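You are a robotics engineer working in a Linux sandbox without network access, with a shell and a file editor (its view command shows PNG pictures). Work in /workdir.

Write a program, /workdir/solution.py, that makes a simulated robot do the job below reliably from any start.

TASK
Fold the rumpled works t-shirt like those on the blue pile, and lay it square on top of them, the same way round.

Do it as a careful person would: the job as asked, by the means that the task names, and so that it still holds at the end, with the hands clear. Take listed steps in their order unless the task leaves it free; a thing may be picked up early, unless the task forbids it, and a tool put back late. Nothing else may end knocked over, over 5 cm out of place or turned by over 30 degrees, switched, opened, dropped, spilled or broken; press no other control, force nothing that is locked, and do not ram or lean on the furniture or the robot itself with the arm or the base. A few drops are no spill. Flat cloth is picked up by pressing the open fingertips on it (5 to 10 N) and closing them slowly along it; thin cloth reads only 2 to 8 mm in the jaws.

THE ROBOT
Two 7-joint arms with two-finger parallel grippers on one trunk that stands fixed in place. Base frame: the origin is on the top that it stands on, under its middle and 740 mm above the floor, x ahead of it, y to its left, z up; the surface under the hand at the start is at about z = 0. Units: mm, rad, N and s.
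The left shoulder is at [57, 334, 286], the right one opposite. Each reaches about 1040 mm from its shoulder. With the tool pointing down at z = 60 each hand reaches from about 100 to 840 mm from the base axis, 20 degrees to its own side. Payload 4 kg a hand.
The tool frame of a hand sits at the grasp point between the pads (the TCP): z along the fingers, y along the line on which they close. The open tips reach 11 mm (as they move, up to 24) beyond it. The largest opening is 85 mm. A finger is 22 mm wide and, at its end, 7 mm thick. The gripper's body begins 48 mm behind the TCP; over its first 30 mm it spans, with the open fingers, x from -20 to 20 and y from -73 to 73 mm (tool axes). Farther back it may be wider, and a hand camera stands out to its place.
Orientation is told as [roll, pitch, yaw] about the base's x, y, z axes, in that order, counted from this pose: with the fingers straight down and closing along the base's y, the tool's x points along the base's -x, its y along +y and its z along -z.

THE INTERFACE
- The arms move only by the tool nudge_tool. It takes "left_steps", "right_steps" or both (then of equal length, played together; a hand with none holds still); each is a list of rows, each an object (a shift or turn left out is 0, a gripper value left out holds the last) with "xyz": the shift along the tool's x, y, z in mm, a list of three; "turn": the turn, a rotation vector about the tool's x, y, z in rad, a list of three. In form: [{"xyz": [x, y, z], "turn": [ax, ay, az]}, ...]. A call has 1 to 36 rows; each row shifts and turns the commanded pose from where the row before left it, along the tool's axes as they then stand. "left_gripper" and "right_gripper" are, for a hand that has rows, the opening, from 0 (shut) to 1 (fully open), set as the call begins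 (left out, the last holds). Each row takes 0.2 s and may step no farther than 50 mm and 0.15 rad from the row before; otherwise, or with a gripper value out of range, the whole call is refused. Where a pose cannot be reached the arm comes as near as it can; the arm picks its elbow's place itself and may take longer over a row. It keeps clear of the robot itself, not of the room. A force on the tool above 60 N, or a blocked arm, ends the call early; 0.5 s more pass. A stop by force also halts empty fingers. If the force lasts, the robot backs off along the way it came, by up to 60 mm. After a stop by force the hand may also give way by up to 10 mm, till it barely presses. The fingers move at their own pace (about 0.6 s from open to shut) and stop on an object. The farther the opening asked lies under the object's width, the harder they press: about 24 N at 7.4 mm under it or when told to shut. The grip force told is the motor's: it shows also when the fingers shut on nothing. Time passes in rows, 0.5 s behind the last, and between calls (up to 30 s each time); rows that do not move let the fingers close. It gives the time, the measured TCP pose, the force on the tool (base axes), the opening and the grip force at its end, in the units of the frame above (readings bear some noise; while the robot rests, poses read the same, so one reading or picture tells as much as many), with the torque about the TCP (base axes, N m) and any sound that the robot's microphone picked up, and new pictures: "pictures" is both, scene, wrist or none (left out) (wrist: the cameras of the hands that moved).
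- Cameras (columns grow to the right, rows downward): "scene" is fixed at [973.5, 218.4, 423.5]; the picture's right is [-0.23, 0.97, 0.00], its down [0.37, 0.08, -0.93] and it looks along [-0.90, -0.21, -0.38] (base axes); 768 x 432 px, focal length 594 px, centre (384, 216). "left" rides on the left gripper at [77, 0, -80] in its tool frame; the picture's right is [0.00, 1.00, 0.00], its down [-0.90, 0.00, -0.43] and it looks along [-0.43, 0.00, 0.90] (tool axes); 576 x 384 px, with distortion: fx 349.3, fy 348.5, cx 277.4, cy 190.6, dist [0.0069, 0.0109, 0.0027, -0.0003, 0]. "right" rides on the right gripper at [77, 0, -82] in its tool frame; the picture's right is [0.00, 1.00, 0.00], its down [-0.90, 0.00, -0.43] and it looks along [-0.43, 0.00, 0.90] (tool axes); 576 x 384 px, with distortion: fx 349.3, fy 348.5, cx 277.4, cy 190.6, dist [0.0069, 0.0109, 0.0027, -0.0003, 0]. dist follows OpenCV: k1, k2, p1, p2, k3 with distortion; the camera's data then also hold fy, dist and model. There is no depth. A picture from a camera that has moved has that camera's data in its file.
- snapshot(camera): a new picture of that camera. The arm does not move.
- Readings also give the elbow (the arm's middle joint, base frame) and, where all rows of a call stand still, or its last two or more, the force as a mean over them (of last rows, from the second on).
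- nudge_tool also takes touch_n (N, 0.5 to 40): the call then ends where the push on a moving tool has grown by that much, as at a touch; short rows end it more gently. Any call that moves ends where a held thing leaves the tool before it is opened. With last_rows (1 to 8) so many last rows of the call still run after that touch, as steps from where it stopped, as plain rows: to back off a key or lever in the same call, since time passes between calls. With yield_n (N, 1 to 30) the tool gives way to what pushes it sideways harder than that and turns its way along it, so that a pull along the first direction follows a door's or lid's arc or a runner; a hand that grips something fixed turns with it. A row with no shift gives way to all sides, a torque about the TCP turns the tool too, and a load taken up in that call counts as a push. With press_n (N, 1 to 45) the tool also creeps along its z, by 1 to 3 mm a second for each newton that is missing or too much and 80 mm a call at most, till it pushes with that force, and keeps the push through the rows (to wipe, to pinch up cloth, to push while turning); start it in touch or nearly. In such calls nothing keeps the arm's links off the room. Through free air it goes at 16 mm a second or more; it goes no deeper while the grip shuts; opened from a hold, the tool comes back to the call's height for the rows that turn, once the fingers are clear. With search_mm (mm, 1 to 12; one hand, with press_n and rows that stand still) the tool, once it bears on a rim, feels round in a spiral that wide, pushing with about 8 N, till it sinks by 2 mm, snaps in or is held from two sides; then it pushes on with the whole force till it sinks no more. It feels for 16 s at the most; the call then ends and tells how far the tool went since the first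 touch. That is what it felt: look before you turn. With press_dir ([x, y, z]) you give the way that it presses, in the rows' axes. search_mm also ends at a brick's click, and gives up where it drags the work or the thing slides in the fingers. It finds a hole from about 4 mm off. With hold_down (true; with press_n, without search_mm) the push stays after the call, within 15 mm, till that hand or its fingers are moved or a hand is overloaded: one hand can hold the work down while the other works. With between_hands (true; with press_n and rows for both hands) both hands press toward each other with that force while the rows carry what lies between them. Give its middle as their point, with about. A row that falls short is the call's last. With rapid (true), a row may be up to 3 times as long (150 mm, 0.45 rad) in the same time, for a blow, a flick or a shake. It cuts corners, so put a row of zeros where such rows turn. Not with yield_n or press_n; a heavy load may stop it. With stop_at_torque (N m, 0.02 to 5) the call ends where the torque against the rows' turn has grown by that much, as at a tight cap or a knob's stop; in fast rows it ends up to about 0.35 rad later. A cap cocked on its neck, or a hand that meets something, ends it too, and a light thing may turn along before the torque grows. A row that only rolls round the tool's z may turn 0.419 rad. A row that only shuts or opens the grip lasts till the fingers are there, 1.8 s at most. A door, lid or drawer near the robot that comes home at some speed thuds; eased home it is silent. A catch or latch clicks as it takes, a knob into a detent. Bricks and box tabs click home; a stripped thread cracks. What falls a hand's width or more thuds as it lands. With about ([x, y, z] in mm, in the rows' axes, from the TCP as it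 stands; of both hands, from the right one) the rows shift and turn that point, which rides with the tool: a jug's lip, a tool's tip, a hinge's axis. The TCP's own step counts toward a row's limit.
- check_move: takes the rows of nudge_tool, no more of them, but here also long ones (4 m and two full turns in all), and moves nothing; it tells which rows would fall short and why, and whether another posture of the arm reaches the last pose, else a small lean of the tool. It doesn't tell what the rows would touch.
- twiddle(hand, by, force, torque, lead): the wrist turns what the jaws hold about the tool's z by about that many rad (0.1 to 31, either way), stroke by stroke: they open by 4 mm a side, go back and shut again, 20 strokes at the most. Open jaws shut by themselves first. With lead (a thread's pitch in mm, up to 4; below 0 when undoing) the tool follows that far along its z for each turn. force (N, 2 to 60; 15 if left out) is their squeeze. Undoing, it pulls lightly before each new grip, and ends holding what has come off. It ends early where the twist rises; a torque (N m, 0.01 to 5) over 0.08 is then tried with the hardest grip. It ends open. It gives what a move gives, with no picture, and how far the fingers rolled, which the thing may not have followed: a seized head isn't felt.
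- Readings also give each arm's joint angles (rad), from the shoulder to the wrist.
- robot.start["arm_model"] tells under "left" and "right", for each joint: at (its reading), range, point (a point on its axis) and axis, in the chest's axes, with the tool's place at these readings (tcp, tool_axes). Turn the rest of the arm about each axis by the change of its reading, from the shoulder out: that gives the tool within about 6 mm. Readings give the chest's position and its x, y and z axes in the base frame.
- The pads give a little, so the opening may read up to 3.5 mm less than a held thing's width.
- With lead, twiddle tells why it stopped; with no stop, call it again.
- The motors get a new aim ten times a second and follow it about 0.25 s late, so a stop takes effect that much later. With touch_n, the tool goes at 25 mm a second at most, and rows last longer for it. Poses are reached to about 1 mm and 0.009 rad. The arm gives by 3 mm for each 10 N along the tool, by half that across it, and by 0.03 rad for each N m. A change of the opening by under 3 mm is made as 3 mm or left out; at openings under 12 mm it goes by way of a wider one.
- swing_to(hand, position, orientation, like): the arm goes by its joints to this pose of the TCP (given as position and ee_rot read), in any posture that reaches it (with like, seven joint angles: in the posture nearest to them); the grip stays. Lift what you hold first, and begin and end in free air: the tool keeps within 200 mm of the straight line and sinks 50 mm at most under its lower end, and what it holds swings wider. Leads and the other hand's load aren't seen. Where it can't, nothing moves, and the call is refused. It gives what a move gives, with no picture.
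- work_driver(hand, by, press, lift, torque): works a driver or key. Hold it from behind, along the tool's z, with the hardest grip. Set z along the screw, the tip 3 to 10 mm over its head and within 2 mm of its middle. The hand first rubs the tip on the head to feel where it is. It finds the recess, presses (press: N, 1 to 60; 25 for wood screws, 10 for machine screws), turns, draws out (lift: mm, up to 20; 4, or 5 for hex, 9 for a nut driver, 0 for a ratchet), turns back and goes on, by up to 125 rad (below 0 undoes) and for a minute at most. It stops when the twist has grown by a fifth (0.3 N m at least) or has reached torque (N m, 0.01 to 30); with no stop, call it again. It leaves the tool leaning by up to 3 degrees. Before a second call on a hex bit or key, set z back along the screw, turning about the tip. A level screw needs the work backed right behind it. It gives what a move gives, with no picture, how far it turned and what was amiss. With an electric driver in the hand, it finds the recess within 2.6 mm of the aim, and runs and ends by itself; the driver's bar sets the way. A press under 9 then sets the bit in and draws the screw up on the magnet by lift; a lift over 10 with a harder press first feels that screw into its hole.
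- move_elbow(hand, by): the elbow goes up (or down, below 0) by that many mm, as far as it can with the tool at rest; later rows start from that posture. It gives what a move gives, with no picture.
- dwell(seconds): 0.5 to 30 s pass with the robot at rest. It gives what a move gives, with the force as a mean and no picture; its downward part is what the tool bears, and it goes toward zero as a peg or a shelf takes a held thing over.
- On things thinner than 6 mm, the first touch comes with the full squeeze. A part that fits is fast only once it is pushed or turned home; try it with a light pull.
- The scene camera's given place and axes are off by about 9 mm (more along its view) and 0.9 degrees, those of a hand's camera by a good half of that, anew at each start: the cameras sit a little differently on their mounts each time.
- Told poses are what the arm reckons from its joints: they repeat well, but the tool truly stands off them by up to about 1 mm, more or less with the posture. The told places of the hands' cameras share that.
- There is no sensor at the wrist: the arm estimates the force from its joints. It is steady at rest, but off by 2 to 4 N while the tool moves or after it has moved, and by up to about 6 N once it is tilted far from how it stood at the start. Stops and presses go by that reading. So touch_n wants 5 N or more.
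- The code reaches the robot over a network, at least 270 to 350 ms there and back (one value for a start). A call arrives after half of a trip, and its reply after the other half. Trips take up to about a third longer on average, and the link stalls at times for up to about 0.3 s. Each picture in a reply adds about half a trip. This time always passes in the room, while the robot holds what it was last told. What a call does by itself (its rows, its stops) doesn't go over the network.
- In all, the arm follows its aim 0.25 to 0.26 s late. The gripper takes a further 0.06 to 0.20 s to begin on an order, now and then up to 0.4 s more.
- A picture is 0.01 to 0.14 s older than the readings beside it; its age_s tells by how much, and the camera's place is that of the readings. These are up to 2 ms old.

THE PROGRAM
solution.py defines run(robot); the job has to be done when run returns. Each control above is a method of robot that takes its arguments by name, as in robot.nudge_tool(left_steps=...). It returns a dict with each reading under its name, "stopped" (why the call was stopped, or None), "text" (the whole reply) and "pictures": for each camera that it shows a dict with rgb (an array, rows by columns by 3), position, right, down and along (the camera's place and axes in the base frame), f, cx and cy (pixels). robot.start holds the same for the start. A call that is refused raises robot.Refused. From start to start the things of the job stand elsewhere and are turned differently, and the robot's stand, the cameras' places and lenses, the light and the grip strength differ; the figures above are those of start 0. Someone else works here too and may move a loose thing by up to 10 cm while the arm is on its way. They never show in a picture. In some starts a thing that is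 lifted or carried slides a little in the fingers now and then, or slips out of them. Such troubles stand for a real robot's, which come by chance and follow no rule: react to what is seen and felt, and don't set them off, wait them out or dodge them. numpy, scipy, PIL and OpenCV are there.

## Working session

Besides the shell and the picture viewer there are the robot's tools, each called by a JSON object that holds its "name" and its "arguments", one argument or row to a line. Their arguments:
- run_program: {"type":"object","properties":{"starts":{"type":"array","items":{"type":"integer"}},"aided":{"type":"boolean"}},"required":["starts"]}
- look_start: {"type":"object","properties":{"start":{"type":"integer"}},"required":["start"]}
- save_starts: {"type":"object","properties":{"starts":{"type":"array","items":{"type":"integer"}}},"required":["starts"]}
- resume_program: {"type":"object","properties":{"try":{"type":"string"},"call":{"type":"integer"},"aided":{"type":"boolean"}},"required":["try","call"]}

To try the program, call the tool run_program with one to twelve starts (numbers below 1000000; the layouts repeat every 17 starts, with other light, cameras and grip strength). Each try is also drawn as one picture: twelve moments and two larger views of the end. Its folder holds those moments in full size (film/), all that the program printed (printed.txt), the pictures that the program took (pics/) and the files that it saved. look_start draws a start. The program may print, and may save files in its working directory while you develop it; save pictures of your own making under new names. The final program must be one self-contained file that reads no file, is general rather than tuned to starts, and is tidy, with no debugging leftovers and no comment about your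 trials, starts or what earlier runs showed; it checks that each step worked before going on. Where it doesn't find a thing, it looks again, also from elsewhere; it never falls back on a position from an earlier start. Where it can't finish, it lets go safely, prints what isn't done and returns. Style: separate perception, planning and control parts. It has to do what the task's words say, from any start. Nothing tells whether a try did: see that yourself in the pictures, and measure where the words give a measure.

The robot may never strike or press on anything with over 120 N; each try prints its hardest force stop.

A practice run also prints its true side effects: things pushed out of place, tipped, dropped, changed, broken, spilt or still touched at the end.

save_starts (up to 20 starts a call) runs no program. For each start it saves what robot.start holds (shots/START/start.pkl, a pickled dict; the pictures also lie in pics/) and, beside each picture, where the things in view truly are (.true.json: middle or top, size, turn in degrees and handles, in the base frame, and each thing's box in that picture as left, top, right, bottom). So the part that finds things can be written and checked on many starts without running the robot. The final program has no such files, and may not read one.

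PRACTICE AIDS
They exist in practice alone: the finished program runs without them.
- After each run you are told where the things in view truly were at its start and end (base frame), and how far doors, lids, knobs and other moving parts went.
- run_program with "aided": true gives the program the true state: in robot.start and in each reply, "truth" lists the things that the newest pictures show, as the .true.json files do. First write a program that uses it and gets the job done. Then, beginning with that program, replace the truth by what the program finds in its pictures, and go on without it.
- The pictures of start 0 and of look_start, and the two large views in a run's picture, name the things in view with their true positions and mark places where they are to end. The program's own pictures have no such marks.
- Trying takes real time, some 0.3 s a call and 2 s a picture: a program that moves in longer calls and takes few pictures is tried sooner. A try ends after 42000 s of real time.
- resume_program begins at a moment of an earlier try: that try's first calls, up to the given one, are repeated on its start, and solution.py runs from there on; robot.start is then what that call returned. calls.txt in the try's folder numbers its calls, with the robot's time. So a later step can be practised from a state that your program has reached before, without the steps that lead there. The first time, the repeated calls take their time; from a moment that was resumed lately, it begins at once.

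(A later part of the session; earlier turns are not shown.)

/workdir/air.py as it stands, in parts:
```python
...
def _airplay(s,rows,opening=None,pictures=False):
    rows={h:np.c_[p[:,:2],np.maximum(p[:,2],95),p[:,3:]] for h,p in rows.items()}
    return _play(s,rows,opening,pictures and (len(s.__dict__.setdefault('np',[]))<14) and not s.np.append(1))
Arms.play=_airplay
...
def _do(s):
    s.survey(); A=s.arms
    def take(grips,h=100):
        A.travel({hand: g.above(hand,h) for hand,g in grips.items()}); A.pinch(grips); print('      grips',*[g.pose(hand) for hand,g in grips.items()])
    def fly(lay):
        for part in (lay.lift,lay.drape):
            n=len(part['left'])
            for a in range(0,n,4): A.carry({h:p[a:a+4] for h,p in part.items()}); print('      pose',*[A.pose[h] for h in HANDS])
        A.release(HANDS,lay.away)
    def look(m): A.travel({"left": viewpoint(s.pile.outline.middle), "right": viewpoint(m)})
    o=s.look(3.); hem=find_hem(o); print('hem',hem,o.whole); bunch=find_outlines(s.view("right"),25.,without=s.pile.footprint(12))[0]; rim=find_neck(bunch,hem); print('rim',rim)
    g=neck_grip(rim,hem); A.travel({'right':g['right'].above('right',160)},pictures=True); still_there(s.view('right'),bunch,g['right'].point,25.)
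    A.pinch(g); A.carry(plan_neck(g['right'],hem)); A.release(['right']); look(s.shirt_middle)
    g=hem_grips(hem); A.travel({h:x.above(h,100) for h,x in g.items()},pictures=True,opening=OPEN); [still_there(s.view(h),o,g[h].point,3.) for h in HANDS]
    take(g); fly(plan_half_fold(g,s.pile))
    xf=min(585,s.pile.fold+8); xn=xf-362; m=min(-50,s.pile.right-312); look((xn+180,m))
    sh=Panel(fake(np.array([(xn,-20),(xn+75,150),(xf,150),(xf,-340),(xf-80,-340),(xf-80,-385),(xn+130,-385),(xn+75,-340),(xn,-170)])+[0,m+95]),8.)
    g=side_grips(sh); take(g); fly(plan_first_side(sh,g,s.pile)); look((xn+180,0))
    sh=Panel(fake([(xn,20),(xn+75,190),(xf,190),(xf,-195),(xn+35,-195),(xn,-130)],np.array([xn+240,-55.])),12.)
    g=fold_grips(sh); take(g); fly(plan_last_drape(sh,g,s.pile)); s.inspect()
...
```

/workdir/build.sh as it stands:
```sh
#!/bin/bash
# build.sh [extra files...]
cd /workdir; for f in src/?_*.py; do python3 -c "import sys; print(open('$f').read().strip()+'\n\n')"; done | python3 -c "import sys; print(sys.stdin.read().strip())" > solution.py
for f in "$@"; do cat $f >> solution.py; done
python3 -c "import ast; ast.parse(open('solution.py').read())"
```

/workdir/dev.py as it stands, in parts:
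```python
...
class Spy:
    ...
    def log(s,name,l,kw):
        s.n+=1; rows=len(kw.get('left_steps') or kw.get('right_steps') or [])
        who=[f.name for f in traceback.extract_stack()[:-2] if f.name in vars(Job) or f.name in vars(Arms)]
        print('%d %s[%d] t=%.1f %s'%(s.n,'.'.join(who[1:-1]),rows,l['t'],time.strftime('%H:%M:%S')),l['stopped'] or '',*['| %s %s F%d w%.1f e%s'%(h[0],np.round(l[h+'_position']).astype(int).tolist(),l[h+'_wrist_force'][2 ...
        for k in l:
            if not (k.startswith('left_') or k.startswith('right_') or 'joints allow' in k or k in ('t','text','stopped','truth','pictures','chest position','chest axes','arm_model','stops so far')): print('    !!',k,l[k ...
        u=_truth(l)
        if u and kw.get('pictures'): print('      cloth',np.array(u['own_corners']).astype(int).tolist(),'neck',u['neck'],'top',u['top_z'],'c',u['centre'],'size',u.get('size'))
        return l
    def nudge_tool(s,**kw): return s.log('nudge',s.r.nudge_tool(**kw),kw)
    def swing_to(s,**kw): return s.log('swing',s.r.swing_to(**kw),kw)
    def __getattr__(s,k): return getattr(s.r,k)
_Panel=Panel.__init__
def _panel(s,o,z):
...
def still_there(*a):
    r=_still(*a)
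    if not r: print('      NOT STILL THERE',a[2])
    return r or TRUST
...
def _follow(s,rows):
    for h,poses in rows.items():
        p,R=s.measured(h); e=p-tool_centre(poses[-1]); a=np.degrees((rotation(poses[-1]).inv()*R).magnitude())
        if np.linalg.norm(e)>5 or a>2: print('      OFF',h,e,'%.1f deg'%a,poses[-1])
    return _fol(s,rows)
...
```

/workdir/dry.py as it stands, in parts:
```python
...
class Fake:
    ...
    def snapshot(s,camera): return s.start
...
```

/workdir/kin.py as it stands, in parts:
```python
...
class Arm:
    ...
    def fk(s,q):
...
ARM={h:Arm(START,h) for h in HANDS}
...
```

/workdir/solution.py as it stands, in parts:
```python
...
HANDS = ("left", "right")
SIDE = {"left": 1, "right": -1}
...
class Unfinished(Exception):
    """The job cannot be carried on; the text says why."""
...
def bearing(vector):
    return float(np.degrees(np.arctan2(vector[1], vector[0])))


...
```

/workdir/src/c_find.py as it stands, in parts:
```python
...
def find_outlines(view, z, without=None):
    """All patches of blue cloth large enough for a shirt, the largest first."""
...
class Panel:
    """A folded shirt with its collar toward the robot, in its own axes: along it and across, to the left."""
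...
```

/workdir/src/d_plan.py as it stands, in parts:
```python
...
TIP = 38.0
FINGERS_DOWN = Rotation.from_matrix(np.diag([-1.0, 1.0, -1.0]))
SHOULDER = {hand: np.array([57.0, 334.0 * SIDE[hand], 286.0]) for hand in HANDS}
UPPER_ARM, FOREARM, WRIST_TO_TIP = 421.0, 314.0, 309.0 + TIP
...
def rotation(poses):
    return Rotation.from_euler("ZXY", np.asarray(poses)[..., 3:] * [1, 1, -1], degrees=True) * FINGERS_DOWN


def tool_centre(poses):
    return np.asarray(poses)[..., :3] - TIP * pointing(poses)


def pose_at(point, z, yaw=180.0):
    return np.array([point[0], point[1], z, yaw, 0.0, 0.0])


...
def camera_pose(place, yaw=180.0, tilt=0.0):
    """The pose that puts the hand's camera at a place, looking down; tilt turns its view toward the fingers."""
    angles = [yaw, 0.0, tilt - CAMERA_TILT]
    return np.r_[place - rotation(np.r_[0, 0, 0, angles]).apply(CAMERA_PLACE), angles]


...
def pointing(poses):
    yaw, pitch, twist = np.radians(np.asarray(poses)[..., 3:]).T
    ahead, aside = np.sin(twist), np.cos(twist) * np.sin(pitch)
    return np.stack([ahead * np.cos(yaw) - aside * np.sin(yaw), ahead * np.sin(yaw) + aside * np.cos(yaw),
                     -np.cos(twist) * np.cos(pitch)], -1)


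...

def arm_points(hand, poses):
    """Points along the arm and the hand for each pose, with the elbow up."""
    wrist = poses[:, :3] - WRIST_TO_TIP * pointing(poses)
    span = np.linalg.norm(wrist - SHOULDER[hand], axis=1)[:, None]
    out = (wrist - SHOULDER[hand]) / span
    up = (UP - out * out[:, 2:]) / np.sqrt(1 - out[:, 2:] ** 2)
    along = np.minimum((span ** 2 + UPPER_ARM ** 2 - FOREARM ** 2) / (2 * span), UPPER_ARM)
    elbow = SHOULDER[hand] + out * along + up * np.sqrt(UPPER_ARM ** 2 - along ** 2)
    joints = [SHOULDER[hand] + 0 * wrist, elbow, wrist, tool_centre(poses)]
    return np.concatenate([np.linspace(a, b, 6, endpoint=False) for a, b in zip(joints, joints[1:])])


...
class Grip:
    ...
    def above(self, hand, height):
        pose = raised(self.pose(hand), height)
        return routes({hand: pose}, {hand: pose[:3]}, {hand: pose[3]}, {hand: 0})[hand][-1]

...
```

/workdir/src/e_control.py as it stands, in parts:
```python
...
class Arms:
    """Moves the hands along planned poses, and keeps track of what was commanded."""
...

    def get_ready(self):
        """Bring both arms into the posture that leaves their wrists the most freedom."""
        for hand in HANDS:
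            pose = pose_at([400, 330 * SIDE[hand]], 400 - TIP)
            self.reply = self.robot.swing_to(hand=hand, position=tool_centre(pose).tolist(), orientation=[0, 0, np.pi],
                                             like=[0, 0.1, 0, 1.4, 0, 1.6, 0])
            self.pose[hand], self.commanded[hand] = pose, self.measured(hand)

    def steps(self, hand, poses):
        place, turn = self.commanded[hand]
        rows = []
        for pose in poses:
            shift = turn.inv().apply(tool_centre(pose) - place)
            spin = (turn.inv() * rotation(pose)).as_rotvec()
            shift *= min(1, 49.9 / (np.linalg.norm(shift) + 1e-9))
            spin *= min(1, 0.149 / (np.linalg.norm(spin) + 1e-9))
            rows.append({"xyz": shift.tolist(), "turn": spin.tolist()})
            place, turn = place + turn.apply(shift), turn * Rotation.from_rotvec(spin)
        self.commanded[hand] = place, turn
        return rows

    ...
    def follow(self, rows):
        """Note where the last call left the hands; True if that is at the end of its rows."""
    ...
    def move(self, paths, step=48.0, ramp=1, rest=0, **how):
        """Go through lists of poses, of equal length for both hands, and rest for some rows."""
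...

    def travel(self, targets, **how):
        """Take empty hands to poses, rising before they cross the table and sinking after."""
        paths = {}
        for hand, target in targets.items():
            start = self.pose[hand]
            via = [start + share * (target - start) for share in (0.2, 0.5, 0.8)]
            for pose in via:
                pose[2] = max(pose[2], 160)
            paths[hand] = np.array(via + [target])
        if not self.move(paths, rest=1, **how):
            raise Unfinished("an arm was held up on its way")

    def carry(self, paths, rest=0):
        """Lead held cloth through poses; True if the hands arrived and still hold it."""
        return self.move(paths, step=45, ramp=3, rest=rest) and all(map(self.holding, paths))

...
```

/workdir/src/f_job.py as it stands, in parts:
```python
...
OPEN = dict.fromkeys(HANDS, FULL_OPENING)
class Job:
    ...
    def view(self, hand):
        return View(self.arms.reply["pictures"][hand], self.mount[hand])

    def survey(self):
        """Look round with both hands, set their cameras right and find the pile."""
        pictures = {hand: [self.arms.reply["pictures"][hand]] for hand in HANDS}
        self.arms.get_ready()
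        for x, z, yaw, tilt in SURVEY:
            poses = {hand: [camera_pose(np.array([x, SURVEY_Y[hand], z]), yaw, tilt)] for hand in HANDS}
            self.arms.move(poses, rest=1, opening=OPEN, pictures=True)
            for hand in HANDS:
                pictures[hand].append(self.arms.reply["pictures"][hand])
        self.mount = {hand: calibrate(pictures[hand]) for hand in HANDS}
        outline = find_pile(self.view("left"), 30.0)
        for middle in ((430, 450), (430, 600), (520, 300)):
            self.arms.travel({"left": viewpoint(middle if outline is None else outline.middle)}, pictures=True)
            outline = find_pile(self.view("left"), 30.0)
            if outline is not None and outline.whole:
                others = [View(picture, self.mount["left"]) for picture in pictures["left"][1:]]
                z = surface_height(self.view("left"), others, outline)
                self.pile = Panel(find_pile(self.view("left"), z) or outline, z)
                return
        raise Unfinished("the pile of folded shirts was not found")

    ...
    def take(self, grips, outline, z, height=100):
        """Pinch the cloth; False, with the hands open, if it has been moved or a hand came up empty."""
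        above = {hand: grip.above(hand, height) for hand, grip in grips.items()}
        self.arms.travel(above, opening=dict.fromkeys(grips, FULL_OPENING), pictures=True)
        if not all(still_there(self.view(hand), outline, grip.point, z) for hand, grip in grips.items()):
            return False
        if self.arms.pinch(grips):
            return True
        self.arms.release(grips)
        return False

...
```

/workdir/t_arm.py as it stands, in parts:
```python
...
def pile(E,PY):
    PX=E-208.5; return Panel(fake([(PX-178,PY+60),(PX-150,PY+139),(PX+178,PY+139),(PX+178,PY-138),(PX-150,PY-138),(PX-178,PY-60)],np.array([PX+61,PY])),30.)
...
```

```bash
cd /workdir && python3 - <<'E'
s=open('src/d_plan.py').read()
s=s.replace('''def arm_points(hand, poses):''','''def posture(hand, pose):
    """Joint angles, roughly, that reach a pose with the elbow up and no joint near its end."""
    wrist = pose[:3] - WRIST_TO_TIP * pointing(pose) - SHOULDER[hand]
    span = min(np.linalg.norm(wrist), UPPER_ARM + FOREARM - 1)
    turn = -SIDE[hand] * np.radians(bearing(wrist))
    lean = np.arctan2(np.hypot(*wrist[:2]), wrist[2]) - np.arccos((span ** 2 + UPPER_ARM ** 2 - FOREARM ** 2) / (2 * span * UPPER_ARM))
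    elbow = np.arccos((span ** 2 - UPPER_ARM ** 2 - FOREARM ** 2) / (2 * UPPER_ARM * FOREARM))
    roll = -SIDE[hand] * np.radians(pose[3] - 180) - turn
    return np.clip([turn, lean, 0, elbow, 0, min(np.pi - lean - elbow, 1.9), roll], -3, 3).tolist()


def arm_points(hand, poses):''')
open('src/d_plan.py','w').write(s)
s=open('src/e_control.py').read()
a=s.index('    def get_ready(self):'); b=s.index('    def steps(')
s=s[:a]+'''    def swing(self, hand, pose):
        """Take an empty hand to a pose by the arm's joints, into the posture that leaves it the most freedom."""
        self.reply = self.robot.swing_to(hand=hand, position=tool_centre(pose).tolist(), like=posture(hand, pose),
                                         orientation=(rotation(pose) * FINGERS_DOWN.inv()).as_euler("xyz").tolist())
        self.commanded[hand] = tool_centre(pose), rotation(pose)
        self.follow({hand: pose[None]})

'''+s[b:]
a=s.index('    def travel(self'); b=s.index('    def carry(')
s=s[:a]+'''    def travel(self, targets, **how):
        """Take empty hands to poses, one after the other; one that cannot swing there goes straight, well above the table."""
        for hand, target in targets.items():
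            try:
                self.swing(hand, target)
            except self.robot.Refused:
                via = np.linspace(self.pose[hand], target, 6)[1:]
                via[:-1, 2] = np.maximum(via[:-1, 2], 160)
                self.move({hand: via})
        if not self.move({hand: [target] for hand, target in targets.items()}, rest=1, **how):
            raise Unfinished("an arm was held up on its way")

'''+s[b:]
open('src/e_control.py','w').write(s)
s=open('src/f_job.py').read()
s=s.replace('''        self.arms.get_ready()
''','''        for hand in HANDS:
            self.arms.swing(hand, pose_at([400, 330 * SIDE[hand]], 400 - TIP))
''')
s=s.replace('''above = {hand: grip.above(hand, height) for hand, grip in grips.items()}''','''above = {hand: grips[hand].above(hand, height) for hand in reversed(HANDS) if hand in grips}''')
open('src/f_job.py','w').write(s)
s=open('dev.py').read()
s=s.replace("""e%s'%(h[0],""","""e%s q%s'%(h[0],""").replace("""np.round(l[h+'_elbow']).astype(int).tolist()) for""","""np.round(l[h+'_elbow']).astype(int).tolist(),','.join('%d'%(10*v) for v in l[h+'_joint angles'])) for""")
s=s.replace("""    def swing_to(s,**kw): return s.log('swing',s.r.swing_to(**kw),kw)""","""    def swing_to(s,**kw):
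        try: return s.log('swing',s.r.swing_to(**kw),kw)
        except s.Refused as e: print('    !! swing refused',kw['hand'],np.round(kw['position']),e); raise""")
s=s.replace("np.linalg.norm(e)>5 or a>2","np.linalg.norm(e)>3 or a>1")
open('dev.py','w').write(s)
s=open('air.py').read()
s=s.replace("A.travel({hand: g.above(hand,h) for hand,g in grips.items()})","A.travel({hand: grips[hand].above(hand,h) for hand in ('right','left')})")
s=s.replace("A.travel({h:x.above(h,100) for h,x in g.items()},pictures=True,opening=OPEN); [still_there(s.view(h),o,g[h].point,3.) for h in HANDS]","pass")
s=s.replace("for a in range(0,n,4): A.carry({h:p[a:a+4] for h,p in part.items()}); print('      pose',*[A.pose[h] for h in HANDS])","for a in range(0,n,9): A.carry({h:p[a:a+9] for h,p in part.items()})")
s=s.replace("len(s.__dict__.setdefault('np',[]))<14","len(s.__dict__.setdefault('np',[]))<7")
s=s.replace("A.travel({'right':g['right'].above('right',160)},pictures=True); still_there(s.view('right'),bunch,g['right'].point,25.)","A.travel({'right':g['right'].above('right',160)})")
open('air.py','w').write(s)
E
./build.sh dev.py air.py && python3 - <<'E'
exec(open('/workdir/solution.py').read())
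import kin
for h in HANDS:
    for pose in ([400,330*SIDE[h],360,180,0,0],[550,-180,100,180,0,0],[230,220,100,90,0,0],[400,-250,100,270,0,0]):
        pose=np.array(pose,float); q=posture(h,pose); x,R,_,_=kin.ARM[h].fk(q); print(h,np.round(q,2),x-tool_centre(pose),np.degrees((Rotation.from_matrix(R).inv()*rotation(pose)).magnitude()).round())
E
```

```text
left [ 0.   0.1  0.   1.5  0.   1.6 -0. ] [ 3.4 -5.5 -0.9] 0.0
left [ 0.8  1.2  0.   0.2  0.   1.7 -0.8] [ 2.2 -5.1 -0.7] 0.0
left [0.6 0.1 0.  2.5 0.  0.6 1. ] [ 2.5 -5.4 -1.2] 0.0
left [ 1.   1.1  0.   0.7  0.   1.4 -2.6] [ 2.  -5.  -0.9] 0.0
right [ 0.   0.1  0.   1.5  0.   1.6 -0. ] [ 3.4  5.3 -0.9] 0.0
right [ 0.3  0.7  0.   1.5  0.   1.  -0.3] [ 2.8  5.3 -1.1] 0.0
right [ 1.3  0.8  0.   1.2  0.   1.1 -2.8] [ 1.8  4.5 -1. ] 0.0
right [0.2 0.3 0.  2.1 0.  0.7 1.3] [ 2.9  5.3 -1.2] 0.0
```

{"name": "run_program", "arguments": {
  "starts": [0,1,4,9,12,13,8],
  "aided": true
}}

```text
start 0: the program ran to its end; ended at 209 s after 68 calls; force stops 0; side effects: none; picture: runs/013_start0/film.png
truly, at the start (base frame, mm): works t-shirt middle [460.0, 43.0, 12.0], its own corners (two of the hem, then the upper outer ends) [[426.0, 261.0, 2.0], [362.0, -232.0, 2.0], [508.0, 23.0, 34.0], [608.0, 26.0, 28.0]], the middle of its top edge [281.0, 155.0, 2.0], 37% lying open; folded works t-shirt middle [477.0, 524.0, 29.0], turned 91.0 degrees; folded works t-shirt middle [459.0, 519.0, 9.0], turned 89.0 degrees
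truly, at the end (base frame, mm): works t-shirt middle [460.0, 43.0, 12.0], its own corners (two of the hem, then the upper outer ends) [[426.0, 261.0, 2.0], [362.0, -232.0, 2.0], [508.0, 23.0, 34.0], [608.0, 26.0, 28.0]], the middle of its top edge [281.0, 155.0, 2.0], 37% lying open
    !! right hand out of reach, approached as far as the arm can row 6 (row 6: joint 4 at its end (1 is at the shoulder); short by 10.0 mm and 0.0 rad)
      OFF right [ -0.7  -0.7 -10.1] 0.4 deg [558.  162.1 185.  180.   -1.6   1.3]
68 travel.move[2] t=209.3 08:54:36  | l [344, 522, 564] F-1 w85.1 e[23, 311, 705] q-6,-1,2,12,-3,17,7 | r [400, -99, 288] F0 w30.1 e[153, -271, 692] q

start 1: the program ran to its end; ended at 204 s after 64 calls; force stops 0; side effects: none; picture: runs/013_start1/film.png
truly, at the start (base frame, mm): works t-shirt middle [313.0, 13.0, 12.0], its own corners (two of the hem, then the upper outer ends) [[217.0, 211.0, 2.0], [298.0, -279.0, 2.0], [364.0, 7.0, 34.0], [459.0, 39.0, 28.0]], the middle of its top edge [109.0, 68.0, 2.0], 37% lying open; folded works t-shirt middle [377.0, 474.0, 29.0], turned 91.0 degrees; folded works t-shirt middle [359.0, 469.0, 9.0], turned 89.0 degrees
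truly, at the end (base frame, mm): works t-shirt middle [313.0, 13.0, 12.0], its own corners (two of the hem, then the upper outer ends) [[217.0, 211.0, 2.0], [298.0, -279.0, 2.0], [364.0, 7.0, 34.0], [459.0, 39.0, 28.0]], the middle of its top edge [109.0, 68.0, 2.0], 37% lying open
      cloth [[217, 211, 2], [298, -279, 2], [364, 7, 34], [459, 39, 28]] neck [109.0, 68.0, 2.0] top 49.0 c [313.0, 13.0, 12.0] size None

start 4: the program ran to its end; ended at 205 s after 67 calls; force stops 0; side effects: none; picture: runs/013_start4/film.png
truly, at the start (base frame, mm): works t-shirt middle [325.0, -102.0, 12.0], its own corners (two of the hem, then the upper outer ends) [[245.0, 103.0, 2.0], [288.0, -393.0, 2.0], [376.0, -112.0, 34.0], [473.0, -88.0, 28.0]], the middle of its top edge [126.0, -32.0, 2.0], 37% lying open; folded works t-shirt middle [377.0, 374.0, 29.0], turned 91.0 degrees; folded works t-shirt middle [359.0, 369.0, 9.0], turned 89.0 degrees
truly, at the end (base frame, mm): works t-shirt middle [325.0, -102.0, 12.0], its own corners (two of the hem, then the upper outer ends) [[245.0, 103.0, 2.0], [288.0, -393.0, 2.0], [376.0, -112.0, 34.0], [473.0, -88.0, 28.0]], the middle of its top edge [126.0, -32.0, 2.0], 37% lying open
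67 travel.move[2] t=205.1 08:54:42  | l [279, 375, 566] F-2 w85.2 e[-86, 294, 679] q-2,-3,0,13,-1,17,2 | r [400, -99, 288] F0 w30.0 e[156, -274, 692]

start 9: the program ran to its end; ended at 210 s after 64 calls; force stops 0; side effects: none; picture: runs/013_start9/film.png
truly, at the start (base frame, mm): works t-shirt middle [366.0, 43.0, 12.0], its own corners (two of the hem, then the upper outer ends) [[263.0, 238.0, 2.0], [362.0, -250.0, 2.0], [418.0, 39.0, 34.0], [512.0, 74.0, 28.0]], the middle of its top edge [161.0, 91.0, 2.0], 37% lying open; folded works t-shirt middle [376.0, 524.0, 29.0], turned 91.0 degrees; folded works t-shirt middle [359.0, 519.0, 9.0], turned 89.0 degrees
truly, at the end (base frame, mm): works t-shirt middle [366.0, 43.0, 12.0], its own corners (two of the hem, then the upper outer ends) [[263.0, 238.0, 2.0], [362.0, -250.0, 2.0], [418.0, 39.0, 34.0], [512.0, 74.0, 28.0]], the middle of its top edge [161.0, 91.0, 2.0], 37% lying open
      cloth [[263, 238, 2], [362, -250, 2], [418, 39, 34], [512, 74, 28]] neck [161.0, 91.0, 2.0] top 49.0 c [366.0, 43.0, 12.0] size None

start 12: the program ran to its end; ended at 206 s after 65 calls; force stops 0; side effects: none; picture: runs/013_start12/film.png
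truly, at the start (base frame, mm): works t-shirt middle [347.0, 38.0, 12.0], its own corners (two of the hem, then the upper outer ends) [[217.0, 216.0, 2.0], [383.0, -253.0, 2.0], [398.0, 41.0, 34.0], [486.0, 89.0, 28.0]], the middle of its top edge [137.0, 56.0, 2.0], 37% lying open; folded works t-shirt middle [427.0, 474.0, 29.0], turned 91.0 degrees; folded works t-shirt middle [409.0, 469.0, 9.0], turned 89.0 degrees
truly, at the end (base frame, mm): works t-shirt middle [347.0, 38.0, 12.0], its own corners (two of the hem, then the upper outer ends) [[217.0, 216.0, 2.0], [383.0, -253.0, 2.0], [398.0, 41.0, 34.0], [486.0, 89.0, 28.0]], the middle of its top edge [137.0, 56.0, 2.0], 37% lying open
    !! right hand out of reach, approached as far as the arm can row 6 (row 6: joint 4 at its end (1 is at the shoulder); short by 10.0 mm and 0.0 rad)
      OFF right [ -1.7  -0.3 -10.8] 0.4 deg [558.  162.1 185.  180.   -1.6   1.3]
      cloth [[217, 216, 2], [383, -253, 2], [398, 41, 34], [486, 89, 28]] neck [137.0, 56.0, 2.0] top 49.0 c [347.0, 38.0, 12.0] size None

start 13: the program ran to its end; ended at 209 s after 65 calls; force stops 0; side effects: none; picture: runs/013_start13/film.png
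truly, at the start (base frame, mm): works t-shirt middle [370.0, 29.0, 12.0], its own corners (two of the hem, then the upper outer ends) [[242.0, 209.0, 2.0], [405.0, -261.0, 2.0], [421.0, 32.0, 34.0], [510.0, 79.0, 28.0]], the middle of its top edge [160.0, 49.0, 2.0], 37% lying open; folded works t-shirt middle [427.0, 474.0, 29.0], turned 91.0 degrees; folded works t-shirt middle [409.0, 469.0, 9.0], turned 89.0 degrees
truly, at the end (base frame, mm): works t-shirt middle [370.0, 29.0, 12.0], its own corners (two of the hem, then the upper outer ends) [[242.0, 209.0, 2.0], [405.0, -261.0, 2.0], [421.0, 32.0, 34.0], [510.0, 79.0, 28.0]], the middle of its top edge [160.0, 49.0, 2.0], 37% lying open
    !! right hand out of reach, approached as far as the arm can row 6 (row 6: joint 4 at its end (1 is at the shoulder); short by 12.0 mm and 0.0 rad)
      OFF right [ -1.3  -0.2 -11.1] 0.4 deg [558.  162.1 185.  180.   -1.6   1.3]
      cloth [[242, 209, 2], [405, -261, 2], [421, 32, 34], [510, 79, 28]] neck [160.0, 49.0, 2.0] top 49.0 c [370.0, 29.0, 12.0] size None

start 8: the program ran to its end; ended at 206 s after 68 calls; force stops 0; side effects: none; picture: runs/013_start8/film.png
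truly, at the start (base frame, mm): works t-shirt middle [492.0, -51.0, 12.0], its own corners (two of the hem, then the upper outer ends) [[408.0, 153.0, 2.0], [459.0, -342.0, 2.0], [542.0, -60.0, 34.0], [639.0, -34.0, 28.0]], the middle of its top edge [292.0, 17.0, 2.0], 36% lying open; folded works t-shirt middle [476.0, 424.0, 29.0], turned 91.0 degrees; folded works t-shirt middle [459.0, 419.0, 9.0], turned 89.0 degrees
truly, at the end (base frame, mm): works t-shirt middle [492.0, -51.0, 12.0], its own corners (two of the hem, then the upper outer ends) [[408.0, 153.0, 2.0], [459.0, -342.0, 2.0], [542.0, -60.0, 34.0], [639.0, -34.0, 28.0]], the middle of its top edge [292.0, 17.0, 2.0], 36% lying open
    !! right hand out of reach, approached as far as the arm can row 6 (row 6: joint 4 at its end (1 is at the shoulder); short by 9.0 mm and 0.0 rad)
      OFF right [-1.  -0.8 -8.9] 0.4 deg [558.  161.1 185.  180.   -1.6   1.3]
68 travel.move[2] t=206.0 08:54:30  | l [342, 424, 564] F-1 w85.1 e[-31, 286, 694] q-5,-2,0,13,-2,16,4 | r [400, -100, 288] F-2 w29.9 e[154, -272, 692
```

```bash
cd /workdir && grep -h '!!\|OFF' runs/013_start*/log.txt | cut -c1-150 | sort | uniq -c | sort -rn | head -20; grep -v "cloth\|panel" runs/013_start0/log.txt | tail -22 | cut -c1-200
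```

```text
      2     !! right hand out of reach, approached as far as the arm can row 6 (row 6: joint 4 at its end (1 is at the shoulder); short by 10.0 mm and 0.0 rad
      1     !! right hand out of reach, approached as far as the arm can row 6 (row 6: joint 4 at its end (1 is at the shoulder); short by 9.0 mm and 0.0 rad)
      1     !! right hand out of reach, approached as far as the arm can row 6 (row 6: joint 4 at its end (1 is at the shoulder); short by 12.0 mm and 0.0 rad
      1     !! right hand out of reach, approached as far as the arm can row 1 (row 1: joint 4 at its end (1 is at the shoulder); short by 8.0 mm and 0.0 rad)
      1     !! right hand out of reach, approached as far as the arm can row 1 (row 1: joint 4 at its end (1 is at the shoulder); short by 7.0 mm and 0.0 rad)
      1     !! right hand out of reach, approached as far as the arm can row 1 (row 1: joint 4 at its end (1 is at the shoulder); short by 6.0 mm and 0.0 rad)
      1     !! right hand out of reach, approached as far as the arm can row 1 (row 1: joint 4 at its end (1 is at the shoulder); short by 5.0 mm and 0.0 rad)
      1       OFF right [-1.7 -1.5 -7.1] 0.3 deg [558.  162.1 185.  180.   -1.6   1.3]
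      1       OFF right [-1.6 -2.2 -6.6] 0.4 deg [558.  162.1 185.  180.   -1.6   1.3]
      1       OFF right [-1.5 -2.1 -5.2] 0.3 deg [558.  161.1 185.  180.   -1.6   1.3]
      1       OFF right [-1.5 -1.7 -6. ] 0.4 deg [558.  162.1 185.  180.   -1.6   1.3]
      1       OFF right [-1.  -0.8 -8.9] 0.4 deg [558.  161.1 185.  180.   -1.6   1.3]
      1       OFF right [ -1.7  -0.3 -10.8] 0.4 deg [558.  162.1 185.  180.   -1.6   1.3]
      1       OFF right [ -1.3  -0.2 -11.1] 0.4 deg [558.  162.1 185.  180.   -1.6   1.3]
      1       OFF right [ -0.7  -0.7 -10.1] 0.4 deg [558.  162.1 185.  180.   -1.6   1.3]
50 [1] t=154.8 08:52:05  | l [348, 163, 223] F-1 w30.1 e[110, 306, 703] q5,1,0,20,0,9,-5 | r [557, 159, 216] F0 w30.1 e[351, -61, 428] q7,12,0,0,0,18,-7
    !! right hand out of reach, approached as far as the arm can row 1 (row 1: joint 4 at its end (1 is at the shoulder); short by 6.0 mm and 0.0 rad)
      OFF right [-1.6 -2.2 -6.6] 0.4 deg [558.  162.1 185.  180.   -1.6   1.3]
51 travel[0] t=159.6 08:52:19  | l [343, 523, 564] F0 w30.1 e[21, 312, 704] q-5,-1,2,12,-2,17,7 | r [557, 159, 217] F0 w30.1 e[351, -61, 427] q7,12,0,0,0,18,-7
52 travel[0] t=163.5 08:52:33  | l [344, 522, 564] F0 w30.1 e[21, 313, 704] q-5,-1,2,12,-2,17,7 | r [282, 0, 565] F0 w30.1 e[83, -268, 701] q12,1,0,9,4,19,-11
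53 travel.move[2] t=164.7 08:52:36  | l [344, 522, 564] F0 w30.1 e[21, 313, 704] q-5,-1,2,12,-2,17,7 | r [282, 0, 565] F0 w30.1 e[84, -267, 701] q12,1,0,9,4,19,-11
54 travel[0] t=169.6 08:52:47  | l [344, 522, 564] F0 w30.1 e[21, 313, 704] q-5,-1,2,12,-2,17,7 | r [314, -180, 125] F0 w30.1 e[161, -278, 691] q5,2,0,22,0,6,-5
55 travel[0] t=175.2 08:52:59  | l [550, -179, 124] F0 w30.1 e[326, 60, 468] q8,11,0,5,0,14,-8 | r [314, -180, 125] F0 w30.1 e[161, -278, 691] q5,2,0,22,0,6,-5
56 travel.move[2] t=176.4 08:53:02  | l [550, -178, 133] F0 w30.1 e[326, 60, 470] q8,11,0,5,0,14,-7 | r [315, -180, 133] F0 w30.1 e[154, -282, 693] q5,2,0,22,0,6,-5
57 pinch.move[5] t=178.2 08:53:07  | l [551, -180, 133] F0 w56.0 e[336, 52, 439] q8,11,0,3,0,15,-7 | r [314, -180, 133] F0 w56.0 e[155, -282, 693] q5,2,0,22,0,6,-5
58 pinch[4] t=180.5 08:53:13  | l [551, -180, 133] F0 w0.0 e[337, 49, 433] q8,12,0,3,0,16,-7 | r [314, -181, 133] F0 w0.0 e[154, -282, 693] q5,2,0,22,0,6,-5
      grips [ 314.  -180.   -12.8  180.     0.     0. ] [ 551.  -180.   -12.8  180.     0.     0. ]
59 move[12] t=184.6 08:53:25  | l [579, 27, 344] F-1 w0.0 e[301, 193, 602] q5,7,0,6,0,16,-5 | r [344, 14, 343] F0 w0.0 e[129, -286, 699] q6,1,-1,15,-1,12,-7
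60 move[11] t=187.9 08:53:33  | l [608, 333, 591] F-1 w0.0 e[212, 328, 678] q0,3,0,5,0,17,0 | r [392, 300, 579] F0 w0.0 e[238, -173, 633] q7,6,-2,5,-4,12,-9
61 move[12] t=191.1 08:53:43  | l [616, 654, 393] F1 w0.0 e[305, 438, 610] q-3,6,1,6,0,15,5 | r [378, 622, 360] F0 w0.0 e[288, 6, 396] q9,13,-9,5,-5,0,0
62 move[11] t=195.0 08:53:56  | l [624, 446, 130] F1 w0.0 e[356, 300, 584] q1,7,2,13,2,10,0 | r [386, 436, 128] F0 w0.0 e[230, 5, 476] q11,11,1,7,-4,7,-8
63 move[3] t=196.4 08:54:02  | l [624, 412, 130] F1 w0.0 e[354, 276, 582] q1,7,2,13,2,10,-1 | r [386, 406, 128] F0 w0.0 e[225, -5, 496] q11,10,1,8,-4,8,-8
64 [6] t=198.8 08:54:09  | l [624, 404, 220] F2 w30.1 e[322, 280, 611] q2,6,2,12,2,12,-1 | r [386, 396, 218] F0 w30.1 e[216, -25, 530] q11,9,1,7,-4,9,-8
65 travel[0] t=202.8 08:54:19  | l [624, 403, 220] F1 w30.1 e[322, 280, 611] q2,6,2,12,2,12,-1 | r [400, -99, 288] F0 w30.1 e[153, -271, 692] q6,2,0,16,0,12,-5
66 travel.move[2] t=204.0 08:54:23  | l [624, 403, 220] F1 w30.1 e[323, 280, 611] q2,6,2,12,2,12,-1 | r [400, -99, 288] F0 w30.1 e[153, -271, 692] q6,2,0,16,0,12,-5
67 travel[0] t=207.5 08:54:30  | l [343, 522, 564] F-2 w30.1 e[22, 311, 705] q-6,-1,2,12,-3,17,7 | r [400, -99, 288] F0 w30.1 e[153, -271, 692] q6,2,0,16,0,12,-5
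68 travel.move[2] t=209.3 08:54:36  | l [344, 522, 564] F-1 w85.1 e[23, 311, 705] q-6,-1,2,12,-3,17,7 | r [400, -99, 288] F0 w30.1 e[153, -271, 692] q6,2,0,16,0,12,-5
```

```bash
cd /workdir && cat > var.py <<'E'

VARIANTS={6:dict(low_2=0.48,rest_2=12),7:dict(pitch_2=0),8:dict(rest_2=26),3:dict(pitch_2=45),5:dict(low_2=0.3)}
_carry=Arms.carry
def _carry2(s,paths,rest=0):
    s.robot.want='scene' if len(paths)>1 else None
    r=_carry(s,paths,rest); s.robot.want=None
    return r
Arms.carry=_carry2
Spy.want=None
def _nudge(s,**kw):
    if s.want and not kw.get('pictures'): kw['pictures']=s.want
    return s.log('nudge',s.r.nudge_tool(**kw),kw)
Spy.nudge_tool=_nudge
_inspect=Job.inspect
def _insp(s):
    _inspect(s)
    for z in (s.pile.z,s.pile.z+14):
        o=find_outlines(s.view('left'),z)[0]; Panel(o,z)
    s.arms.travel({'left':camera_pose(np.array([s.pile.outline.middle[0]-30,s.pile.outline.middle[1],480.]))},pictures=True)
    s.arms.robot.snapshot(camera='scene')
Job.inspect=_insp
E
./build.sh dev.py var.py
```

```text
(no output)
```

{"name": "run_program", "arguments": {
  "starts": [0,1,3,4,5,6,7,8,9,12,13,16],
  "aided": true
}}

```text
start 0: the program ran to its end; ended at 209 s after 60 calls; force stops 0; side effects: none; picture: runs/014_start0/film.png
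truly, at the start (base frame, mm): works t-shirt middle [460.0, 43.0, 12.0], its own corners (two of the hem, then the upper outer ends) [[426.0, 261.0, 2.0], [362.0, -232.0, 2.0], [508.0, 23.0, 34.0], [608.0, 26.0, 28.0]], the middle of its top edge [281.0, 155.0, 2.0], 37% lying open; folded works t-shirt middle [477.0, 524.0, 29.0], turned 91.0 degrees; folded works t-shirt middle [459.0, 519.0, 9.0], turned 89.0 degrees
truly, at the end (base frame, mm): works t-shirt middle [497.0, 553.0, 58.0], its own corners (two of the hem, then the upper outer ends) [[356.0, 526.0, 41.0], [383.0, 546.0, 41.0], [440.0, 594.0, 40.0], [446.0, 591.0, 62.0]], the middle of its top edge [344.0, 532.0, 42.0], 24% lying open; folded works t-shirt middle [477.0, 524.0, 29.0], turned 91.0 degrees; folded works t-shirt middle [459.0, 519.0, 9.0], turned 89.0 degrees
      OFF left [ 2.8 -1.3  3.7] 0.7 deg [442.8 247.  -15.   78.4   0.    0. ]
      OFF right [1.8 0.4 3.1] 0.7 deg [ 351.4 -197.6  -15.   258.4    0.     0. ]
      cloth [[356, 526, 41], [383, 546, 41], [440, 594, 40], [446, 591, 62]] neck [344.0, 532.0, 42.0] top 101.0 c [497.0, 553.0, 58.0] size None

start 1: the simulator could not run this start; take another

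start 3: the simulator could not run this start; take another

start 4: the simulator could not run this start; take another

start 5: the simulator could not run this start; take another

start 6: the simulator could not run this start; take another

start 7: the simulator could not run this start; take another

start 8: the simulator could not run this start; take another

start 9: the program ran to its end; ended at 211 s after 60 calls; force stops 0; side effects: none; picture: runs/014_start9/film.png
truly, at the start (base frame, mm): works t-shirt middle [366.0, 43.0, 12.0], its own corners (two of the hem, then the upper outer ends) [[263.0, 238.0, 2.0], [362.0, -250.0, 2.0], [418.0, 39.0, 34.0], [512.0, 74.0, 28.0]], the middle of its top edge [161.0, 91.0, 2.0], 37% lying open; folded works t-shirt middle [376.0, 524.0, 29.0], turned 91.0 degrees; folded works t-shirt middle [359.0, 519.0, 9.0], turned 89.0 degrees
truly, at the end (base frame, mm): works t-shirt middle [406.0, 548.0, 57.0], its own corners (two of the hem, then the upper outer ends) [[280.0, 534.0, 41.0], [332.0, 518.0, 40.0], [349.0, 575.0, 40.0], [370.0, 614.0, 58.0]], the middle of its top edge [223.0, 531.0, 41.0], 24% lying open; folded works t-shirt middle [376.0, 524.0, 29.0], turned 91.0 degrees; folded works t-shirt middle [359.0, 519.0, 9.0], turned 89.0 degrees
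      OFF right [2.1 1.2 2.8] 0.6 deg [ 344.6 -222.3  -15.   277.4    0.     0. ]
      OFF left [ 0.8 -0.3  3.4] 0.3 deg [ 359.9 -296.3  -13.2  180.8    0.     0. ]
      cloth [[280, 534, 41], [332, 518, 40], [349, 575, 40], [370, 614, 58]] neck [223.0, 531.0, 41.0] top 102.0 c [406.0, 548.0, 57.0] size None

start 12: the simulator could not run this start; take another

start 13: the program ran to its end; ended at 204 s after 58 calls; force stops 0; side effects: none; picture: runs/014_start13/film.png
truly, at the start (base frame, mm): works t-shirt middle [370.0, 29.0, 12.0], its own corners (two of the hem, then the upper outer ends) [[242.0, 209.0, 2.0], [405.0, -261.0, 2.0], [421.0, 32.0, 34.0], [510.0, 79.0, 28.0]], the middle of its top edge [160.0, 49.0, 2.0], 37% lying open; folded works t-shirt middle [427.0, 474.0, 29.0], turned 91.0 degrees; folded works t-shirt middle [409.0, 469.0, 9.0], turned 89.0 degrees
truly, at the end (base frame, mm): works t-shirt middle [477.0, 511.0, 58.0], its own corners (two of the hem, then the upper outer ends) [[523.0, 557.0, 55.0], [434.0, 511.0, 41.0], [409.0, 541.0, 40.0], [419.0, 576.0, 63.0]], the middle of its top edge [269.0, 488.0, 41.0], 26% lying open; folded works t-shirt middle [427.0, 474.0, 29.0], turned 91.0 degrees; folded works t-shirt middle [409.0, 469.0, 9.0], turned 89.0 degrees
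      OFF right [2.1 0.7 3.4] 0.6 deg [ 377.7 -233.6  -15.   284.2    0.     0. ]
    !! swing refused left [ 370. -295.  116.] it found no way there; nothing moved
      cloth [[523, 557, 55], [434, 511, 41], [409, 541, 40], [419, 576, 63]] neck [269.0, 488.0, 41.0] top 99.0 c [477.0, 511.0, 58.0] size None

start 16: the program ran to its end; ended at 204 s after 60 calls; force stops 0; side effects: none; picture: runs/014_start16/film.png
truly, at the start (base frame, mm): works t-shirt middle [415.0, -66.0, 12.0], its own corners (two of the hem, then the upper outer ends) [[385.0, 152.0, 2.0], [311.0, -340.0, 2.0], [462.0, -88.0, 34.0], [562.0, -87.0, 28.0]], the middle of its top edge [238.0, 49.0, 2.0], 37% lying open; folded works t-shirt middle [427.0, 424.0, 29.0], turned 91.0 degrees; folded works t-shirt middle [409.0, 419.0, 9.0], turned 89.0 degrees
truly, at the end (base frame, mm): works t-shirt middle [469.0, 464.0, 61.0], its own corners (two of the hem, then the upper outer ends) [[509.0, 516.0, 57.0], [420.0, 470.0, 41.0], [436.0, 503.0, 40.0], [399.0, 511.0, 75.0]], the middle of its top edge [303.0, 457.0, 41.0], 24% lying open; folded works t-shirt middle [427.0, 424.0, 29.0], turned 91.0 degrees; folded works t-shirt middle [409.0, 419.0, 9.0], turned 89.0 degrees
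      OFF left [ 2.1 -1.2  2.7] 0.4 deg [403.  138.9 -15.   76.9   0.    0. ]
      OFF right [1.1 0.9 3.5] 0.4 deg [ 581.8 -268.9  -13.2  180.7    0.     0. ]
      cloth [[509, 516, 57], [420, 470, 41], [436, 503, 40], [399, 511, 75]] neck [303.0, 457.0, 41.0] top 105.0 c [469.0, 464.0, 61.0] size None
```

```bash
cd /workdir; for k in 0 1 3 4 5 6 7 8 9 12 13 16; do echo "== $k: $(ls runs/014_start$k | tr '\n' ' ')"; grep -v "^  " runs/014_start$k/log.txt | tail -1 | cut -c1-150; done
```

```text
== 0: calls.txt film film.png log.txt pics printed.txt solution.py 
59 travel.move[2] t=208.2 10:25:35  | l [419, 523, 374] F-1 w85.1 e[45, 327, 706] q-5,0,1,17,-3,10,8 | r [400, -100, 288] F0 w29.4 e[154, -270, 692] q
== 1: log.txt pics printed.txt solution.py 
14 fold_in_half.take.pinch.move[6] t=48.7 09:01:22  | l [279, 474, 565] F2 w85.0 e[-19, 271, 695] q-7,-2,1,12,-2,18,7 | r [120, 51, 30] F0 w85.0 e[106
== 3: log.txt pics printed.txt solution.py 
52 lay_on_pile.take.pinch.move[5] t=178.7 10:07:16  | l [561, -167, 30] F6 w56.7 e[345, 50, 418] q7,12,0,5,0,13,-8 | r [350, -179, 27] F8 w56.7 e[269,
== 4: log.txt pics printed.txt solution.py 
41 turn_first_side.take.pinch.move[5] t=140.8 09:44:34  | l [350, -309, 26] F3 w52.4 e[228, -31, 422] q11,12,0,6,0,12,-11 | r [562, -309, 25] F5 w50.8
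== 5: log.txt pics printed.txt solution.py 
17 fold_in_half.take.pinch.move[6] t=54.9 09:00:14  | l [342, 524, 564] F0 w85.3 e[23, 311, 705] q-6,-1,2,12,-3,17,7 | r [273, 183, 30] F1 w85.3 e[189
== 6: log.txt pics printed.txt solution.py 
38 turn_first_side.take.pinch.move[5] t=132.7 09:43:45  | l [371, -309, 23] F3 w62.1 e[243, -30, 403] q11,12,0,5,0,13,-11 | r [580, -301, 25] F5 w50.1
== 7: log.txt pics printed.txt solution.py 
14 fold_in_half.take.pinch.move[6] t=50.2 09:00:12  | l [279, 374, 566] F0 w85.2 e[-86, 293, 679] q-2,-3,0,13,-1,17,2 | r [128, -15, 30] F1 w85.2 e[11
== 8: log.txt pics printed.txt solution.py 
52 lay_on_pile.take.pinch.move[5] t=178.3 10:09:10  | l [570, -158, 29] F4 w56.3 e[350, 55, 417] q7,12,0,5,0,13,-7 | r [356, -172, 29] F7 w57.6 e[269,
== 9: calls.txt film film.png log.txt pics printed.txt solution.py 
59 travel.move[2] t=210.0 10:18:45  | l [318, 524, 374] F0 w85.2 e[-9, 282, 698] q-6,-2,2,19,-3,11,10 | r [400, -100, 288] F1 w30.3 e[154, -273, 692] 
== 12: log.txt pics printed.txt solution.py 
35 turn_first_side.take.pinch.move[5] t=133.5 09:43:22  | l [365, -297, 17] F5 w82.8 e[238, -26, 423] q11,12,0,6,0,12,-11 | r [574, -278, 25] F3 w50.2
== 13: calls.txt film film.png log.txt pics printed.txt solution.py 
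56 travel.move[2] t=203.1 10:13:51  | l [368, 474, 374] F0 w85.1 e[-8, 279, 698] q-7,-2,0,19,-3,10,7 | r [400, -100, 288] F0 w30.4 e[155, -273, 692] q
== 16: calls.txt film film.png log.txt pics printed.txt solution.py 
59 travel.move[2] t=202.8 10:26:25  | l [367, 425, 374] F1 w85.2 e[-23, 249, 690] q-8,-2,-2,19,-3,11,7 | r [400, -100, 288] F0 w30.4 e[155, -273, 692]
```

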